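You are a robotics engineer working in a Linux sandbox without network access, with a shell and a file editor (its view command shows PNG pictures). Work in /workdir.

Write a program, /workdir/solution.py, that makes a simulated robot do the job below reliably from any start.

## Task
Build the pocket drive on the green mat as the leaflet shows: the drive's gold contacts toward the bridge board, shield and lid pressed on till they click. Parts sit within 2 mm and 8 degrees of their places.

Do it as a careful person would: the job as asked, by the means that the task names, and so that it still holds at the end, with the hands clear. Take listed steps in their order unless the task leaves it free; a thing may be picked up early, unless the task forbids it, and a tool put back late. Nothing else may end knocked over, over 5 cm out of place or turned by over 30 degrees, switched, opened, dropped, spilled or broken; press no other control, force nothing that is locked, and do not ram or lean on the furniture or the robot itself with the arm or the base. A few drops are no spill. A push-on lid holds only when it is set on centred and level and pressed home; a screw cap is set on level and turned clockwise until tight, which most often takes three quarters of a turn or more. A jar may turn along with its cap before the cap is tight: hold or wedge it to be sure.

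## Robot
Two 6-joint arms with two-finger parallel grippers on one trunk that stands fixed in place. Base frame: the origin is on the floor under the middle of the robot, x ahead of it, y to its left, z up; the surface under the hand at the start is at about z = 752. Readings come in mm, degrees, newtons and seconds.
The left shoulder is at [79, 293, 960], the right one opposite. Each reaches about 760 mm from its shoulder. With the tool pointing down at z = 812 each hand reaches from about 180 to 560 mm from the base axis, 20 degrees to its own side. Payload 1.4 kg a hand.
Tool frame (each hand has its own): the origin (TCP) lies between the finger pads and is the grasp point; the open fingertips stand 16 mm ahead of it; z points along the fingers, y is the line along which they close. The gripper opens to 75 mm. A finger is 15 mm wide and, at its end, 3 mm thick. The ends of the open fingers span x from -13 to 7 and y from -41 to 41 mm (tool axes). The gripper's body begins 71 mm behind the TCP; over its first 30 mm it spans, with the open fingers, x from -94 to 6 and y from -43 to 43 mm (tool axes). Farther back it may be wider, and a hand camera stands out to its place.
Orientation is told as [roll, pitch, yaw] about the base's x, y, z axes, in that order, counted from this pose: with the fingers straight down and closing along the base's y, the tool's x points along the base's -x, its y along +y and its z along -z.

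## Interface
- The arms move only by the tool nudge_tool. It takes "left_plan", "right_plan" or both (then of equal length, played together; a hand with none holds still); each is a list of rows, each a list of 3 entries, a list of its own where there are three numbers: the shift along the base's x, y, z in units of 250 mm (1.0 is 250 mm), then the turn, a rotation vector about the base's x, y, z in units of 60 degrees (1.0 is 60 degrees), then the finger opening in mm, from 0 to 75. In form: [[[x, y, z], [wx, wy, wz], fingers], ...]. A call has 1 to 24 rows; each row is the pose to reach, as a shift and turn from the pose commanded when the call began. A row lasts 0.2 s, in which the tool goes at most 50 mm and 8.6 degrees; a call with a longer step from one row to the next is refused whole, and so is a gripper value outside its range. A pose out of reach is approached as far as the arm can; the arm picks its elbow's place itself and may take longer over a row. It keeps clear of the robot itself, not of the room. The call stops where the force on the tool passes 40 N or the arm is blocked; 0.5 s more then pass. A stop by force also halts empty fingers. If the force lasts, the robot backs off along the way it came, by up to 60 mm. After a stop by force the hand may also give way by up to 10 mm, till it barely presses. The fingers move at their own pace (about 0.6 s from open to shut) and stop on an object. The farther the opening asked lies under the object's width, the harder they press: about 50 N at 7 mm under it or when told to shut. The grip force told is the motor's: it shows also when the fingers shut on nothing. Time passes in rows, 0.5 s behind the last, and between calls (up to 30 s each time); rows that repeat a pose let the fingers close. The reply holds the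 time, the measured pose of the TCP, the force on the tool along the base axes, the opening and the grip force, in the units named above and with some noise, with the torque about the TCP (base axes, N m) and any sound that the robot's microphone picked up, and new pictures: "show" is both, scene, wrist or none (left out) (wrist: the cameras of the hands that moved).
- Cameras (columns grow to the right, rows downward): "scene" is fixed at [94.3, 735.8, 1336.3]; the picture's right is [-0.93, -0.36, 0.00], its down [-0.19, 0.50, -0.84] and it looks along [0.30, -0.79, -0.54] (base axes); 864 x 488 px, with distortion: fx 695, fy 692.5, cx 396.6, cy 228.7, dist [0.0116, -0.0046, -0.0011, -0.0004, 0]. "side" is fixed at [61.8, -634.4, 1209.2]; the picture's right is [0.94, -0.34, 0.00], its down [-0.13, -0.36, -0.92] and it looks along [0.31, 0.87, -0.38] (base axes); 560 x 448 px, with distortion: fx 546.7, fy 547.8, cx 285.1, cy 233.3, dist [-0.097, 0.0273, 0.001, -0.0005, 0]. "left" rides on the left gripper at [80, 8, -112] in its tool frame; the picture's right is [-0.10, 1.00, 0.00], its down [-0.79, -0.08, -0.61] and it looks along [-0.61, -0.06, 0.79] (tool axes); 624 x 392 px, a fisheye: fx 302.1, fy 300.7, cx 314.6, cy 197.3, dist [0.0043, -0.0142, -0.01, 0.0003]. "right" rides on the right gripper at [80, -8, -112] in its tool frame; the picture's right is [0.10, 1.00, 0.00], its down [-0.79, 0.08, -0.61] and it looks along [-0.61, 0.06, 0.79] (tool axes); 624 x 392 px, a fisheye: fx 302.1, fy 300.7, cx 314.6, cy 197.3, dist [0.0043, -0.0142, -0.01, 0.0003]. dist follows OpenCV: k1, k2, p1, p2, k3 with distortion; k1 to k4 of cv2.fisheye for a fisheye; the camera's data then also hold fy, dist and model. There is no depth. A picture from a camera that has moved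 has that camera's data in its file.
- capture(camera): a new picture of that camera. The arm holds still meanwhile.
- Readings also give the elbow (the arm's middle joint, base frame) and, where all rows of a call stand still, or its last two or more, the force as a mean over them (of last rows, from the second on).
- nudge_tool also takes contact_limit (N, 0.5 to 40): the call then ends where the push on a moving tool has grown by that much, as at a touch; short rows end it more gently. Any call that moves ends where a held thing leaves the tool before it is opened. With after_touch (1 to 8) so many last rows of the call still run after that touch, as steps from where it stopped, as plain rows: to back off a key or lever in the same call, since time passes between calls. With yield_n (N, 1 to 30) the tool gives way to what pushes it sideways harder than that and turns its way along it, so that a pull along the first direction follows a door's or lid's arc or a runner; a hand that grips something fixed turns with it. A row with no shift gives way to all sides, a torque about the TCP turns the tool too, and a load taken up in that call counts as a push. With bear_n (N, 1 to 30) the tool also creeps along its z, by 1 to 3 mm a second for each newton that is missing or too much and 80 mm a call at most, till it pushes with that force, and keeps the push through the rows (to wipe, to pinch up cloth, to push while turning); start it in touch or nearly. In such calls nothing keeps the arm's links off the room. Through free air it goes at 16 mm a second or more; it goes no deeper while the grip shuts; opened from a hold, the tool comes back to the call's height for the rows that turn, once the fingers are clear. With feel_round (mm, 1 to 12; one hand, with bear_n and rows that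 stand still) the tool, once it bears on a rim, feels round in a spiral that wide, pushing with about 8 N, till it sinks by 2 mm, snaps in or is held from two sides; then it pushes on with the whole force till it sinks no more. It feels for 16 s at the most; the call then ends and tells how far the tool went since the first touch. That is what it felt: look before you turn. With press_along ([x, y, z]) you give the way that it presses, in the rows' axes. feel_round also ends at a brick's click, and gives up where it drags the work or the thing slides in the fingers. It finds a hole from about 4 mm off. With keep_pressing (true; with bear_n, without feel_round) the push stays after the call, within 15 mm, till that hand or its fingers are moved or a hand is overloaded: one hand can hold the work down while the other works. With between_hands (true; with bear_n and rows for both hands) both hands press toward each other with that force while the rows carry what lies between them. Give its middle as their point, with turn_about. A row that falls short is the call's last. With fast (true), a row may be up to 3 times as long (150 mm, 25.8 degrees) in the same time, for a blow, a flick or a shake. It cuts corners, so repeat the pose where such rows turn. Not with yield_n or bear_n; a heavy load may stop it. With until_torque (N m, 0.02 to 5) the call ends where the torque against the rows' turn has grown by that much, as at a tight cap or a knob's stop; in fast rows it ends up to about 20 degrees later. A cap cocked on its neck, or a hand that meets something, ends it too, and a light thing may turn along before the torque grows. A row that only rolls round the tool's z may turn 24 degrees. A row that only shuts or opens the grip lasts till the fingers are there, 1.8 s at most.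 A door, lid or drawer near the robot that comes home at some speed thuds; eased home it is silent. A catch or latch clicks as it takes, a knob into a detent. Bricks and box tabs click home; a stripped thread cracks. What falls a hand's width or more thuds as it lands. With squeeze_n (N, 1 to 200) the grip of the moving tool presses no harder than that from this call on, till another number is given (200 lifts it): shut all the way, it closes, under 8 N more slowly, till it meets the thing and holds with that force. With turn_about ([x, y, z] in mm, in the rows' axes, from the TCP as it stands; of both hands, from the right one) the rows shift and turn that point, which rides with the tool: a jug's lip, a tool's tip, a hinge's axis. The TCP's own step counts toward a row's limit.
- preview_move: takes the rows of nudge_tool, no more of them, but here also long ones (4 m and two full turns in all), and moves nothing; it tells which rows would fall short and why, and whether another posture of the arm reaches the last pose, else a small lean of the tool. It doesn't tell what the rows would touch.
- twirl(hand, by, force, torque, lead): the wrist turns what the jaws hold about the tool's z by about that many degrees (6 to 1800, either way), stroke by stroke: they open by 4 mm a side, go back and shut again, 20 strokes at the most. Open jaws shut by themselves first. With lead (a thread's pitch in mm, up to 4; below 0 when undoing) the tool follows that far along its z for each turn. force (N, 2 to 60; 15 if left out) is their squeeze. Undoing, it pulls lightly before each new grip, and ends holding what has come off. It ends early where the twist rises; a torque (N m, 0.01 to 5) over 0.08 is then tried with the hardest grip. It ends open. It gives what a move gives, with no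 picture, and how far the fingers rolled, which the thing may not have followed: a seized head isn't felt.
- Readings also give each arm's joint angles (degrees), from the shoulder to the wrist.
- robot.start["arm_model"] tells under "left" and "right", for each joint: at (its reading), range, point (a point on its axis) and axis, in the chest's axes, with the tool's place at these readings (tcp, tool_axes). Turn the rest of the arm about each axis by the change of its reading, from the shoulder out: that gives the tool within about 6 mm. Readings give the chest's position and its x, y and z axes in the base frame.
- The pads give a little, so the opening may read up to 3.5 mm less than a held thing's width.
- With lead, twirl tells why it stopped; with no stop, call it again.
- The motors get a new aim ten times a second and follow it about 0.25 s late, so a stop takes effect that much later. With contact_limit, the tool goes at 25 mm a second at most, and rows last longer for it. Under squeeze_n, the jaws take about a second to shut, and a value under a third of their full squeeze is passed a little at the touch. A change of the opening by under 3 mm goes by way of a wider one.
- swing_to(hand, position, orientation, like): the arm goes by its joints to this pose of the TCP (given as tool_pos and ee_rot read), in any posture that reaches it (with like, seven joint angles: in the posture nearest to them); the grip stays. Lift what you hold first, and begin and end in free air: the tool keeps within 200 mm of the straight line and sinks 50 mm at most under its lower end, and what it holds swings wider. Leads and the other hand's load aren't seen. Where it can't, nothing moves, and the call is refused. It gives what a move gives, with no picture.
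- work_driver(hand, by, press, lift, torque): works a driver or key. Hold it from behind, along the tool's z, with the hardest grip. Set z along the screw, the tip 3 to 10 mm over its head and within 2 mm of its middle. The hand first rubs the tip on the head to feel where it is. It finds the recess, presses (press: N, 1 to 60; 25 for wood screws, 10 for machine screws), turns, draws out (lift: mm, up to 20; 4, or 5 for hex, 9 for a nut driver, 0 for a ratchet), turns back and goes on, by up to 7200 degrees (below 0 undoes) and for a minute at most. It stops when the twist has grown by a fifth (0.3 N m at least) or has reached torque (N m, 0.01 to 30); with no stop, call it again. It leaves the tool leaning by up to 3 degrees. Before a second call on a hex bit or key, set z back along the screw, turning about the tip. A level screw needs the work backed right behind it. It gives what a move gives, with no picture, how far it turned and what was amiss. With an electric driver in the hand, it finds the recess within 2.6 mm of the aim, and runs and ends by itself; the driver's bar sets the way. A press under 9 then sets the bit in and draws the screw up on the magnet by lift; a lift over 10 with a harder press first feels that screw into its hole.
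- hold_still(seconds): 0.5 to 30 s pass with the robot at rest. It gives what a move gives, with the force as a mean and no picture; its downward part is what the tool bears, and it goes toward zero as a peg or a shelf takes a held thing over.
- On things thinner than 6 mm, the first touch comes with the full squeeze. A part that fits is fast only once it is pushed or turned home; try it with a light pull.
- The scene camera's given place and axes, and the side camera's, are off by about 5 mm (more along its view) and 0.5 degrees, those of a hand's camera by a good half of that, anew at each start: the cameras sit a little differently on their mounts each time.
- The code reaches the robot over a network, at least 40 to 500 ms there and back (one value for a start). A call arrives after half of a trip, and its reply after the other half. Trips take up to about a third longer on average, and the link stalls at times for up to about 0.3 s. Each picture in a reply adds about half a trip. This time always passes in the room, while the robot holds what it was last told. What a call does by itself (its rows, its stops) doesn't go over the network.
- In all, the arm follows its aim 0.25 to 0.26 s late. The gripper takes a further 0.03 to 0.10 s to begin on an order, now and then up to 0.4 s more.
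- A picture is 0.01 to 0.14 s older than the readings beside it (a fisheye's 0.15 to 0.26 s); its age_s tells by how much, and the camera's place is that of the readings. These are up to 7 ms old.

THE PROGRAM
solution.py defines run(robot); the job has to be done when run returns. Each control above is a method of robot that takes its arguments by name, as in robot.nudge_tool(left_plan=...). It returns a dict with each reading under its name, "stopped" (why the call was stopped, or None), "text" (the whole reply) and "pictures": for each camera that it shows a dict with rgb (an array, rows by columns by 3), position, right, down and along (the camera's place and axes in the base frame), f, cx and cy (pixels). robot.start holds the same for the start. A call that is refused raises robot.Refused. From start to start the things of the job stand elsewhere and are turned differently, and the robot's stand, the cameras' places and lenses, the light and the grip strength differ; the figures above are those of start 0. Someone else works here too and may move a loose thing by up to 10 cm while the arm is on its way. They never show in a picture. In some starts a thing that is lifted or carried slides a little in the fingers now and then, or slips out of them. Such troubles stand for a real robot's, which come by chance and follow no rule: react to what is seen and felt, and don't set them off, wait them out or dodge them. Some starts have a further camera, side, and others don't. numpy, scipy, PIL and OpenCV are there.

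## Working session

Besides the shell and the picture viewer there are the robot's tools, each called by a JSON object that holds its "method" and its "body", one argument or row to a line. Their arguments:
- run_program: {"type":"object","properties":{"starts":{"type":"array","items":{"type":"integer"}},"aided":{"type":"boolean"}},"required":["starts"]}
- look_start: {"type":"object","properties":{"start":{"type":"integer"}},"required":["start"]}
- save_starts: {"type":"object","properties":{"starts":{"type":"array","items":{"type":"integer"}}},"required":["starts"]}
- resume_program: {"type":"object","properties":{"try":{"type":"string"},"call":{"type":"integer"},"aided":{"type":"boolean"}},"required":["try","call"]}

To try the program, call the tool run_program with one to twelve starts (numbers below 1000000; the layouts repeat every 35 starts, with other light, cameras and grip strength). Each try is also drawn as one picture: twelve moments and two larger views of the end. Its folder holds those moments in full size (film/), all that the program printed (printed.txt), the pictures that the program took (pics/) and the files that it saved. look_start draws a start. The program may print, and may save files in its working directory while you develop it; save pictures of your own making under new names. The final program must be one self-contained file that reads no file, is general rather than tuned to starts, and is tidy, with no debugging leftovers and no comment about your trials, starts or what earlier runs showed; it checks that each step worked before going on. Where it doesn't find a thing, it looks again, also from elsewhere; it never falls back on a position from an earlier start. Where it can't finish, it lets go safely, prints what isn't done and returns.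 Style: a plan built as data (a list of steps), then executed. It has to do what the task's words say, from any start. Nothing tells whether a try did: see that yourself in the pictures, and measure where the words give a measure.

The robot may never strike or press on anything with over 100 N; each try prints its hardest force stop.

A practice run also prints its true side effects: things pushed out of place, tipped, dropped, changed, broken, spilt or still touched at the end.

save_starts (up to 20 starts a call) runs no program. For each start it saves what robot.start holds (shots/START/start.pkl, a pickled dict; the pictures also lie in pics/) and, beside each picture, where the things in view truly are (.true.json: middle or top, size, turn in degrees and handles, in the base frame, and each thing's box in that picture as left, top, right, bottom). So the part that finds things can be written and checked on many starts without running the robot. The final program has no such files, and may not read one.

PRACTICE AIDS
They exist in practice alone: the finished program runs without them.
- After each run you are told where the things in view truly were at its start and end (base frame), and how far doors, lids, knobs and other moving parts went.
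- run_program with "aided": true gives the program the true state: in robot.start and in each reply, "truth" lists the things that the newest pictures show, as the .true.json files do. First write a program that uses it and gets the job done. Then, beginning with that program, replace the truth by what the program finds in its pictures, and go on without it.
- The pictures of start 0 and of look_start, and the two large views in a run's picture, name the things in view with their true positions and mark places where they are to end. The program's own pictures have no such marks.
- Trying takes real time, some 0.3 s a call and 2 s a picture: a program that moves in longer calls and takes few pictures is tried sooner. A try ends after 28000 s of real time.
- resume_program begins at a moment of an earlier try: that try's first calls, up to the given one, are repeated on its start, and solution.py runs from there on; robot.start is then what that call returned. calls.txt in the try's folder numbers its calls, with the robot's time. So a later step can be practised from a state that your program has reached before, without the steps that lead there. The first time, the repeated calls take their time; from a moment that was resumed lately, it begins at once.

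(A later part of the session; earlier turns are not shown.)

```bash
cd /workdir && cat src/g_job.py
```

```text
# ---------------------------------------------------------------- handling

SQUEEZE = 30.0
CLEAR = 17.0
HOVER = 22.0
HIGH = 110.0
FIRM_PRESS, PRESS_LIMIT = 12.0, 32.0
SAG_ON_GRIP = 0.7
PRESS_SPOTS = {SHIELD: (0.0, 0.0), LID: (0.0, 28.0, -28.0)}
# How far a fitted part may seem to be from its seat: sideways, upward at its highest corner, and in yaw.
TOLERANCES = {BOARD: (1.7, 2.6, 5.0), BUMPER: (1.7, 1.9, 7.0), DRIVE: (2.0, 3.5, 3.0)}


def height_at(off, x):
    """How high a part that is so far off its seat stands at x along it."""
    return off[2] - x * math.radians(off[4])


class Aim:
    """Where to land a part next, given the landings that missed its seat."""

    def __init__(self, sigmas):
        self.grid = np.mgrid[-2:2.01:0.1, -2:2.01:0.1].transpose(1, 2, 0)
        self.belief = np.exp(-np.square(self.grid / sigmas).sum(-1) / 2)

    def missed(self, offset):
        self.belief *= 1 - 0.85 * (np.abs(self.grid - offset).max(-1) < 0.6)

    def target(self, seat):
        chance = cv2.GaussianBlur(self.belief, (0, 0), 5)
        return seat @ flat(*self.grid[np.unravel_index(chance.argmax(), chance.shape)], 0)


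class Builder:
    def __init__(self, robot):
        self.robot, self.world = robot, World(robot)
        self.planner = Planner(self.world)
        self.parked, self.started, self.case_placed, self.last_sight = set(), False, False, None

    # -------- moving and looking

    def park(self, arm):
        if arm in self.parked:
            return
        if arm.hand[2, 3] < TABLE + HIGH:
            arm.rise(12.0)
        goal = flat(300, 380 * arm.side, TABLE + 197)
        inward = arm.base[:2] - arm.aim[:2, 3]
        inward *= max(0.0, 1 - 400 / norm(inward))
        lifted = moved(arm.aim, (*inward, max(0.0, TABLE + HIGH - arm.aim[2, 3])))
        arm.must_play(arm.line(arm.aim, lifted) + arm.arc(lifted, goal))
        self.parked.add(arm)

    def visit(self, arm, hand, opening=None, clearance=0.0):
        """Brings a hand to a true pose, with the other one out of the way, and looks from there."""
        self.park(self.world.arms[arm.side > 0])
        if arm in self.parked:
            clearance = max(clearance, 60.0)
        self.parked.discard(arm)
        self.world.active = arm
        arm.travel(hand, opening, clearance)
        return self.world.see(arm)

    def look_at(self, point, distance=190.0, arms=None, unlike=(), lean=0.0):
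        """A picture of a point, from another side than these yaws if that can be; None if no camera gets there."""
        options = []
        for arm in arms or self.world.arms:
            margin = 50.0 * (self.world.close_looks[arm] < 2)
            options.append((*self.planner.viewpoint(arm, np.array(point), distance + margin, unlike, lean), arm))
        cost, hand, arm = min(options, key=lambda option: option[0])
        if not np.isfinite(cost):
            return None
        try:
            return self.visit(arm, hand, 75.0, 25.0 * (self.world.close_looks[arm] < 2))
        except OutOfReach:
            return None

    def look_round(self, point, count, distance=170.0, unlike=(), lean=0.0):
        """Pictures of a point from so many sides, by an arm whose errors are known."""
        unlike = list(unlike)
        for _ in range(count):
            arms = [arm for arm in self.world.arms if self.world.close_looks[arm] >= 4]
            sight = self.look_at(point, distance, arms, unlike, lean) or self.look_at(point, distance, None, unlike, lean)
            if sight is not None:
                unlike.append(yaw_of(sight.arm.hand))
                yield sight

    def take_in(self, sight, wanted=None):
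        """Checks all that should show well in a picture, and notes what else it seems to show."""
        world = self.world
        for thing in sorted(world.loose, key=lambda t: (not t.measured, not t.kind.big, -t.score)):
            if thing.upset or not (thing.kind.big or world.close_looks[sight.arm]):
                continue
            near = norm(thing.middle - sight.camera[:3, 3]) < (320 if thing.kind.big else 250)
            if thing is not wanted and not (near and world.in_view(sight, thing) > 0.9):
                continue
            if thing.measured:
                if thing.kind.big and not world.spot(sight, thing):
                    if self.case_placed:
                        world.lose(thing)
                    else:
                        thing.measured, thing.score = False, 1.0
            elif world.missing(thing.kind) and not world.taken(thing.middle, thing.kind):
                if not world.hunt(sight, thing, 50.0 + 90.0 * (thing is wanted)):
                    thing.score -= 0.5 + 1.0 * (thing is wanted)
        for one, other in itertools.combinations(world.known(BUMPER), 2):
            if one.measured and other.measured and apart(one.place, other.place)[0] < 11:
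                other.measured = False
        known = world.known()
        world.loose = [t for t in world.loose if t in known or (
            t.score > 0.3 and world.missing(t.kind) and not any(other.covers(t.middle, 4) for other in known))]
        world.glance(sight.view, sight.camera, sight.gain)
        if not self.case_placed:
            world.fixtures = [(t.place @ TRAY[0], TRAY[1]) for t in world.known(DRIVE) if t.place[2, 3] > ON_REST - 3]

    def sweep_points(self):
        low, high = self.world.mat_bounds()
        shares = [(0.3, 0.8), (0.72, 0.8), (0.72, 0.5), (0.3, 0.5), (0.3, 0.2), (0.72, 0.2)]
        return [(*(low + share * (high - low)), TABLE) for share in np.array(shares)]

    def find(self, kind):
        """Looks, first where something like it was seen and then all over the mat, till all of a kind are known."""
        world = self.world
        sweep, looks = [(point, distance) for distance in (270.0, 210.0) for point in self.sweep_points()], []

        def sides_tried(thing):
            return [yaw for place, yaw in looks if apart(place, thing.place)[0] < 25]

        for _ in range(30):
            hints = [t for t in world.loose if t.kind is kind and t not in world.known() and len(sides_tried(t)) < 3]
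            if not world.missing(kind) or not (hints or sweep):
                break
            hint = max(hints, key=lambda t: t.score - 0.3 * len(sides_tried(t)), default=None)
            if hint is not None:
                sight = self.look_at(hint.place[:3, 3], unlike=sides_tried(hint))
                looks.append((hint.place, yaw_of(sight.arm.hand) if sight else 0.0))
            else:
                sight = self.look_at(*sweep.pop(0), unlike=[yaw_of(arm.hand) for arm in world.arms])
            if sight is not None:
                self.take_in(sight, hint)
                self.calibrate(sight.arm)
        for _ in range(world.missing(kind)):
            world.lose(world.add(kind, flat(*self.sweep_points()[3]), 0.0))

    def calibrate(self, arm):
        """Looks at large parts from several sides till the arm's errors are known."""
        world = self.world
        for attempt in range(8):
            if world.close_looks[arm] >= 4:
                return
            large = sorted((t for t in world.loose if t.kind.big and not t.upset),
                           key=lambda t: norm(t.middle - arm.base) - 100 * t.score)
            if large:
                thing = large[attempt // 2 % len(large)]
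                sight = self.look_at(thing.place[:3, 3], arms=[arm], unlike=[yaw_of(arm.hand)] * bool(attempt))
            else:
                thing, sight = None, self.look_at(self.sweep_points()[attempt % 6], 270.0, arms=[arm])
            if sight is not None:
                self.take_in(sight, thing)
        if world.close_looks[arm] < 2:
            raise Trouble(f"the {arm.name} arm could not take its bearings")

    def sightings(self, thing):
        """Looks for an upset part, first where it was last. Yields each picture that seems to show it, with guesses."""
        world, last, big = self.world, thing.middle, thing.kind.big
        nearest = sorted(self.sweep_points(), key=lambda point: norm(point - last))
        looks = [(last, 190.0 + 40 * big, 0.1), (last, 240.0, 0.25)]
        for point, distance, laxness in looks + [(point, 250.0, lax) for lax in (0.05, 0.25) for point in nearest]:
            sight = self.look_at(point, distance, unlike=[yaw_of(arm.hand) for arm in world.arms] * (distance > 235))
            if sight is None:
                continue
            world.steady(sight)
            guesses = world.search(sight, thing, laxness)
            if guesses and apart(guesses[0].place, sight.camera)[0] > 215 + 60 * big:
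                sight = self.look_at(guesses[0].place[:3, 3], 170.0 + 30 * big) or sight
                world.steady(sight)
                guesses = world.search(sight, thing, 0.25)
            if guesses:
                yield sight, guesses

    def examine(self, thing):
        """Finds an upset part, and looks from several sides till it is plain how it lies."""
        world, big = self.world, thing.kind.big
        thing.measured = False
        for first, guesses in self.sightings(thing):
            sights = []
            others = self.look_round(guesses[0].place[:3, 3], 4, 160.0 + 30 * big, [yaw_of(first.arm.hand)], 30.0 * (not big))
            for sight in itertools.chain([first], others):
                if sights:
                    world.steady(sight)
                sights.append(sight)
                for guess in guesses:
                    guess.add(sight.view, sight.gain, inv(sight.camera), 0.25)
                best, *rivals = sorted(guesses, key=lambda guess: np.mean(guess.misfits))
                rivals = [guess for guess in rivals if guess.kind not in (best.kind, SHIELD, FLIPPED_SHIELD)]
                if len(sights) >= 3 and all(np.mean(rival.misfits) > 1.12 * np.mean(best.misfits) for rival in rivals):
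                    break
            if best.kind in (SHIELD, FLIPPED_SHIELD):
                best.kind = FLIPPED_SHIELD if np.median([hollowness(sight, best.place) for sight in sights]) > 0.2 else SHIELD
            trace("examined", thing.kind.name, LIES[best.kind.sort].index(best.kind), [(LIES[g.kind.sort].index(g.kind), np.array(g.misfits)) for g in sorted(guesses, key=lambda g: np.mean(g.misfits))[:4]], to_state(best.place))
            trace_truth(thing.kind.name.split()[-1])
            if sum(misfit < 1 for misfit in best.misfits) >= 2 and best.misfits[-1] + best.misfits[-2] < 2:
                return world.adopt(thing, best)
        raise NotFound(f"the {thing.kind.name} was not found")

    # -------- taking up and putting down

    def approach(self, arm, thing, hand):
        """Looks at a part from just above a hand pose in its frame. Tells whether it lies as was thought."""
        world, planned = self.world, thing.place
        if world.close_looks[arm] < 4:
            self.calibrate(arm)
            return False
        sight = self.visit(arm, planned @ hand @ flat(0, 0, HOVER), 75.0)
        hover = arm.hand
        world.steady(sight, thing)
        if thing.upset:
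            world.measure(sight, thing, 0.3)
        elif not world.spot(sight, thing, 0.3):
            world.lose(thing)
            raise Trouble(f"the {thing.kind.name} is not where it was")
        distance, angle = apart(planned, thing.place)
        trace("pick", thing.kind.name, to_six(thing.place), "moved", distance, angle)
        trace_truth(thing.kind.name.split()[-1])
        return distance < 8 and angle < 10 and apart(hover, arm.hand)[0] < 5

    def pick(self, move):
        """Takes a part up. Tells False, with nothing in the hand, if the move has to be planned anew."""
        trace("move", move.arm.name, move.thing.kind.name, to_six(move.pick), to_six(move.goal), move.cost, move.seat is not None)
        if not np.isfinite(move.cost):
            self.drag(move.thing)
        elif self.approach(move.arm, move.thing, move.pick):
            move.arm.set_fingers(move.opening)
            self.grasp(move, move.thing.place, move.pick)
        return move.thing.holder is not None

    def drag(self, thing):
        """Slides a part that no grip reaches toward the robot, with the shut fingers pressed on it."""
        arm, top, shift = self.planner.dragger(thing)
        trace("drag", arm.name, to_state(top), shift)
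        spot = inv(thing.place) @ top
        if self.approach(arm, thing, spot):
            arm.set_fingers(1.0)
            arm.touch(thing.place @ spot, 14.0, 2.2)
            arm.must_play(arm.line(arm.aim, moved(arm.aim, shift), stride=8))
            arm.rise(max(0.0, arm.pressing()) + HOVER, 75.0, look=True)
            self.world.put(thing, moved(thing.place, shift), 15, 15)
            trace_truth(thing.kind.name.split()[-1])
            if not self.world.spot(self.world.see(arm), thing, 0.3):
                self.world.lose(thing)
                raise Trouble(f"the {thing.kind.name} did not come along")

    def grasp(self, move, place, grip):
        """Comes down round a part with the fingers open, grips it and lifts it a little."""
        world, arm, thing = self.world, move.arm, move.thing
        thing.move = move
        try:
            arm.settle(moved(place @ grip, (0, 0, SAG_ON_GRIP)), thing.kind.half[2] + 4.0)
            arm.set_fingers(0.0, squeeze_n=SQUEEZE)
            off = to_six(inv(grip) @ inv(place) @ arm.hand)
            trace("gripped", off, arm.width, move.width)
            if arm.width < EMPTY or abs(arm.width + PAD_GIVE - move.width) > (6.0 if thing.upset else 1.5):
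                raise Trouble(f"the fingers did not close on the {thing.kind.name} as they should")
        except Trouble:
            thing.failed_holds.append(move.hold)
            world.lose(thing)
            raise
        thing.failed_holds = []
        world.take(arm, thing, inv(grip @ from_six(off * (1, 0, 1, 0, 1, 0))))
        arm.rise(14.0, look=True)
        self.check_held(world.see(arm))

    def check_held(self, sight):
        thing = sight.arm.held
        in_hand = self.world.measure_held(sight)
        if in_hand is not None:
            thing.in_hand = in_hand
        elif not thing.upset:
            thing.upset = True
            raise Trouble(f"the {thing.kind.name} does not sit in the fingers as it should")

    def let_go(self, arm, gap):
        arm.ease_open(min(75.0, arm.width + gap))
        self.world.release(arm)
        arm.rise(18.0)

    def set_down(self, move):
        arm, thing = move.arm, move.thing
        hand = move.goal @ move.grip
        self.check_held(self.visit(arm, moved(hand, (0, 0, HOVER))))
        points = np.vstack([carry(thing.in_hand, thing.kind.shape.points), finger_points(2.0)])
        arm.touch(moved(hand, (0, 0, TABLE - carry(hand, points)[:, 2].min())), 14.0, 1.0)
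        self.let_go(arm, 9.5)

    # -------- fitting

    def locate_case(self, sight):
        world = self.world
        world.disturb(world.case, 0.3)
        if not world.spot(sight, world.case, 0.12):
< truncated lines 303-338 >
...        self.check_held(self.last_sight)
            if -2.3 < wrong < 2.0:
                return
            self.regrip(move)
        raise Trouble(f"the {thing.kind.name} cannot be held at the right height")

    def regrip(self, move):
        """Lets go of the part where it stands on the case's floor, and grips it anew."""
        place = flat(*move.thing.place[:2, 3], TABLE + FLOOR, yaw_of(move.thing.place))
        move.arm.ease_open(move.width + PICK_GAPS[1])
        self.grasp(move, place, move.grip)

    def follow(self, move, poses):
        """Takes the held part through these poses in the case, and tells how far from its seat it is then."""
        move.arm.must_play([move.arm.command_for(self.hand_for(move.arm, where)) for where in poses], look=True)
        return self.observe(move.arm, move.seat)

    def land(self, move, target):
        """Sets a small part on its seat, or on what is in the way, and tells how far from the seat it came to rest."""
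        arm, kind = move.arm, move.thing.kind
        self.lower(arm, target, max(-OVERSHOOT, ENTRY[kind] - 4.5), touching=True)
        off = self.observe(arm, move.seat)
        trace("landed", kind.name, off, "pressing", arm.pressing())
        for _ in range(4):
            if kind is BOARD and 0.7 < off[2] < ENTRY[kind] - 0.7 and arm.pressing() < 4.0:
                arm.shift(off[2] + 1.5, look=True)
                off = self.observe(arm, move.seat)
                trace("deeper", off, "pressing", arm.pressing())
        return off

    def land_drive(self, move, target):
        """Lowers one end of the drive between its bumpers, slides it against them and lays the other end down."""
        arm = move.arm
        edge = DRIVE.half[0] * (1 if to_six(move.grip @ move.thing.in_hand)[4] > -2.0 else -1)
        hover = end_first(target, edge, DRIVE_HOVER)
        for attempt in range(6):
            self.lower(arm, hover, 0.0)
            off = self.observe(arm, hover)
            trace("drive hover", edge, off)
            if (np.abs(off[:2]) < np.multiply((1.2, 0.4), 1 + attempt / 5)).all():
                break
        arm.shift(DRIVE_HOVER[1] + off[2] - DRIVE_HOOKED[1], look=True)
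        off = self.observe(arm, move.seat)
        trace("hooked", off, height_at(off, edge), "pressing", arm.pressing())
        if height_at(off, edge) < ENTRY[DRIVE] - 1.5:
            off = self.follow(move, [end_first(target, edge, step) for step in DRIVE_WAY_IN])
            trace("slid in", off, height_at(off, edge), height_at(off, -edge), "pressing", arm.pressing())
            if height_at(off, -edge) < ENTRY[DRIVE] - 1.0:
                off = self.follow(move, [end_first(target, edge, step) for step in DRIVE_WAY_DOWN])
                trace("laid", off, "pressing", arm.pressing())
        return np.r_[0.0, off[1], max(height_at(off, edge), height_at(off, -edge)) - 2.0]

    def land_lid(self, move, target):
        """Hooks the lid over the board end and lays it down. Drawn against the posts, it squares the case up to itself."""
        arm, edge = move.arm, LID_EDGE
        hooked = end_first(target, edge, LID_HOOKED)
        self.lower(arm, lid_aside(move.seat, move.grip), 0.0)
        self.check_held(sight := self.world.see(arm))
        self.locate_case(sight)
        self.lower(arm, hooked, 7.0)
        trace("lid hover", self.observe(arm, hooked))
        self.lower(arm, hooked, 0.0, touching=True)
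        first = off = self.observe(arm, move.seat)
        trace("hooked", off, height_at(off, edge), "pressing", arm.pressing())
        if height_at(off, edge) < LID_HOOKED[1] + 1.8:
            off = self.follow(move, [end_first(target, edge, step) for step in LID_WAY])
            trace("laid", off, "pressing", arm.pressing())
        self.world.disturb(self.world.case, 3.0)
        return np.r_[0.0, first[1], off[2] + 0.5 * abs(off[4]) - 0.5]

    def insert(self, move):
        world, arm, thing, seat, kind = self.world, move.arm, move.thing, move.seat, move.thing.kind
        first = moved(seat, (0, 0, ENTRY[kind] + 6.0)) if kind.big else pose(np.add(TOUCH_SPOT, (0, 0, 16.0)), seat[:3, :3])
        sight = self.visit(arm, self.hand_for(arm, lid_aside(move.seat, move.grip) if kind is LID else first))
        self.check_held(sight)
        self.locate_case(sight)
        aim, arm.snapped = Aim((0.01 if kind.big else 0.5, 0.5)), False
        land = {LID: self.land_lid, DRIVE: self.land_drive}.get(kind, self.land)
        for attempt in range(5 if kind.big else 9):
            if attempt % 3 == 0 and not kind.big:
                self.touch_down(move)
                self.lower(arm, seat, ENTRY[kind] + 4.0)
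                trace("hover", self.observe(arm, seat))
            off = land(move, aim.target(seat))
            if arm.snapped or (off[2] < 1.0 and np.abs(off[:2]).max() < 1.8):
                self.let_go(arm, RELEASE_GAP)
                world.fit_in(thing, seat)
                thing.checked, thing.pressed, thing.clicked = False, False, arm.snapped
                return
            aim.missed(off[:2])
        raise Trouble(f"the {kind.name} does not go into its place")

    def free_seats(self, kind):
        seats = SEATS[kind]
        if kind is SHIELD and self.world.inside(BOARD):
            seats = [self.world.inside(BOARD)[0].seat @ inv(SEATS[BOARD][0]) @ seat for seat in seats]
        return [seat for seat in seats if all(apart(seat, t.seat)[0] > 5 for t in self.world.inside(kind))]

    # -------- the steps of the plan

    def survey(self):
        world, pictures = self.world, self.robot.start["pictures"]
        if not self.started:
            self.started = True
            views = [View(pictures[name]) for name in ("scene", "side") if name in pictures]
            views = [(view, view.told, mat_gain(view.rgb)) for view in views]
            views += [(sight.view, sight.camera, sight.gain) for sight in map(world.see, world.arms)]
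            views = [(view, camera, gain) for view, camera, gain in views if gain is not None]
            for view in views:
                world.map_mat(*view, 1.0)
            for view in views:
                world.glance(*view)
        for kind in SOUGHT * 2:
            self.find(kind)
        for kind in filter(world.missing, ON_TRAY):
            world.add_beside(world.known(DRIVE)[0], kind)
        for t in world.loose:
            trace("found", t.kind.name, t.measured, t.upset, world.state[t.slot])

    def gather(self):
        """Brings all upset parts to stand upright on the mat; those that may lie on others come first."""
        order = [CASE, LID, DRIVE, SHIELD, BUMPER, BOARD]
        for _ in range(24):
            upset = sorted((t for t in self.world.loose if t.upset), key=lambda t: order.index(t.kind.sort))
            if not upset:
                return
            self.examine(upset[0])
            if upset[0].upset:
                move = self.planner.toward_upright(upset[0])
                if self.pick(move):
                    self.set_down(move)
        raise Trouble(f"the {upset[0].kind.name} cannot be stood upright")

    def place_case(self):
        for _ in range(12):
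            todo = [(kind, [seat]) for kind in SEATS if kind is not SHIELD for seat in self.free_seats(kind)]
            todo += [(SHIELD, SEATS[SHIELD])] * (not self.world.inside(SHIELD))
            move = self.planner.toward_site(todo, content=self.case_placed)
            if move is None:
                self.case_placed = True
                return
            if self.pick(move):
                self.set_down(move)
                self.case_placed = move.final
                for sight in self.look_round(move.goal[:3, 3], 1, 190.0):
                    self.locate_case(sight)
        raise Trouble("the case could not be brought within reach")

    def fit(self, kind, count=1):
        for _ in range(14):
            if len(self.world.inside(kind)) >= count:
                return
            if any(t.upset for t in self.world.loose) or self.world.missing(kind):
                raise Trouble("a part is not where it was")
            move = self.planner.toward_seat(self.world.known(kind), self.free_seats(kind))
            if self.pick(move):
                (self.set_down if move.seat is None else self.insert)(move)
        raise Trouble(f"the {kind.name} could not be brought to the case")

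    def check(self, *kinds):
        """Looks from several sides whether these parts sit in their seats, as far as nothing covers them."""
        world = self.world
        things = [t for t in world.fitted if t.kind in kinds and not t.checked and not world.inside(LID)
                  and not (t.kind is BUMPER and world.inside(DRIVE))]
        if not things:
            return
        seats = [min(SEATS[t.kind], key=lambda seat: apart(seat, t.seat)[0]) for t in things]
        guesses = {t: Guess(t.kind, t.shape, seat, 1.5, 0.15) for t, seat in zip(things, seats)}
        for count, sight in enumerate(self.look_round(world.case.middle, 4), 1):
            self.locate_case(sight)
            for thing, guess in guesses.items():
                guess.add(world.without_neighbours(sight, thing), sight.gain, inv(sight.camera) @ world.case.place, 0.22)
                off = guess.offset
                sizes = np.abs(off[:2]).max(), off[2] + np.radians(np.abs(off[3:5])) @ thing.kind.half[1::-1], abs(off[5])
                thing.checked = sum(m < 1 for m in guess.misfits) >= 2 and np.less(sizes, TOLERANCES[thing.kind]).all()
                trace("checked", thing.kind.name, off, sizes[1], thing.checked)
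            if all(thing.checked for thing in things):
                break
        trace_truth("bumper", "bridge", "drive", "shield")
        for thing, guess in guesses.items():
            if thing.checked:
                world.fit_in(thing, guess.start @ from_six(guess.offset * (1, 1, 0, 0, 0, 1)))
            else:
                world.lose(thing)
        if not all(thing.checked for thing in things):
            raise Trouble(f"a {next(t for t in things if not t.checked).kind.name} sits askew")

    def press(self, kind):
        """Presses on a fitted part with the shut fingers till it clicks, or firmly if it clicked as it was set on."""
        world = self.world
        thing = world.inside(kind)[0]
        for along in PRESS_SPOTS[kind]:
            if thing.clicked and thing.pressed:
                break
            arm, top = self.planner.presser(thing.place @ flat(along, 0, kind.half[2]))
            spot = inv(thing.place) @ top
            world.measure(self.visit(arm, moved(top, (0, 0, 12.0)), 75.0), world.case, 0.12)
            top = thing.place @ spot
            arm.snapped, limit = False, FIRM_PRESS if thing.clicked else PRESS_LIMIT
            arm.set_fingers(1.0)
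            arm.drop_to(moved(top, (0, 0, -4.0)), 14.0, look=False)
            while not arm.snapped and arm.force[2] < limit and arm.pressing() < 20.0 and arm.hand[2, 3] > top[2, 3] - 6:
                arm.shift(2.5)
            arm.rise(max(0.0, arm.pressing()) + 16.0, look=True)
            thing.clicked, thing.pressed = thing.clicked or arm.snapped, True
            trace_truth(kind.name.split()[-1], "lower", "bridge")
        if not thing.clicked:
            world.lose(thing)
            raise Trouble(f"the {kind.name} did not click")
        if kind is SHIELD and not world.inside(BOARD)[0].riders:
            world.fasten(thing, world.inside(BOARD)[0])
            world.inside(BOARD)[0].checked = False

    def clear_hands(self):
        for arm in self.world.arms:
            self.park(arm)

    # -------- when something went wrong

    def recover(self):
        """Frees the hands and lifts them clear. What they still hold is set down on the mat."""
        world = self.world
        for thing in world.fitted:
            thing.checked = False
        for arm in (arm for arm in world.arms if arm not in self.parked):
            if arm.held is not None and arm.opening == 0:
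                arm.play([arm.aim] * 5)
            if arm.held is not None and (arm.opening > 0 or arm.dropped_at is not None or arm.width < max(EMPTY, arm.held_width / 8)):
                world.lose(arm.held)
            if arm.held is None and arm.opening < 70:
                arm.ease_open(min(75.0, max(arm.opening, arm.width + PICK_GAPS[1])))
            elif arm.held is not None:
                arm.held.upset, arm.held_width = True, arm.width
            arm.play(arm.way_up(arm.aim[2, 3] + max(0.0, TABLE + 40 - arm.hand[2, 3]))[1] or [arm.aim])
            if arm.held is not None:
                self.set_down(self.planner.rest_for(arm))

    def give_up(self):
        """Lets go of all, low over the mat if that can still be done, and takes the hands away."""
        for attempt in range(3):
            try:
                if attempt == 2:
                    for arm in self.world.arms:
                        arm.ease_open(75.0)
                        arm.held = None
                else:
                    self.recover()
                return self.clear_hands()
            except Exception:
                continue


# ---------------------------------------------------------------- the plan

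PATIENCE = 18

PLAN = [("find the parts", Builder.survey),
        ("stand up parts that fell or sit askew", Builder.gather),
        ("bring the case within reach", Builder.place_case),
        ("bridge board onto its pins", Builder.fit, BOARD),
        ("check the bridge board", Builder.check, BOARD),
        ("shield over the chip", Builder.fit, SHIELD),
        ("press the shield till it clicks", Builder.press, SHIELD),
        *[(f"bumper {count} into its pocket", Builder.fit, BUMPER, count) for count in (1, 2, 3, 4)],
        ("check the bumpers", Builder.check, BOARD, BUMPER),
        ("drive between the bumpers, contacts toward the board", Builder.fit, DRIVE),
        ("check the drive", Builder.check, DRIVE),
        ("lid on", Builder.fit, LID),
        ("press the lid till it clicks", Builder.press, LID),
        ("hands clear", Builder.clear_hands)]


def run(robot):
    """Works through the plan. After a trouble it starts at the top again; each step skips what is done already."""
    builder, number, patience = Builder(robot), 0, PATIENCE
    while patience > 0:
        try:
            if patience < PATIENCE:
                builder.recover()
            for number, (name, action, *arguments) in enumerate(PLAN):
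                trace("=====", name)
                action(builder, *arguments)
            print("The pocket drive is built.")
            return
        except Exception as trouble:
            import traceback; trace("TROUBLE", trouble, "" if isinstance(trouble, Trouble) else "CRASH " + traceback.format_exc())
            print(f"{PLAN[number][0]}: {trouble}"[:120])
            patience -= getattr(trouble, "weight", 1)
    builder.give_up()
    print("Not done: " + "; ".join(name for name, *_ in PLAN[number:-1]))
```

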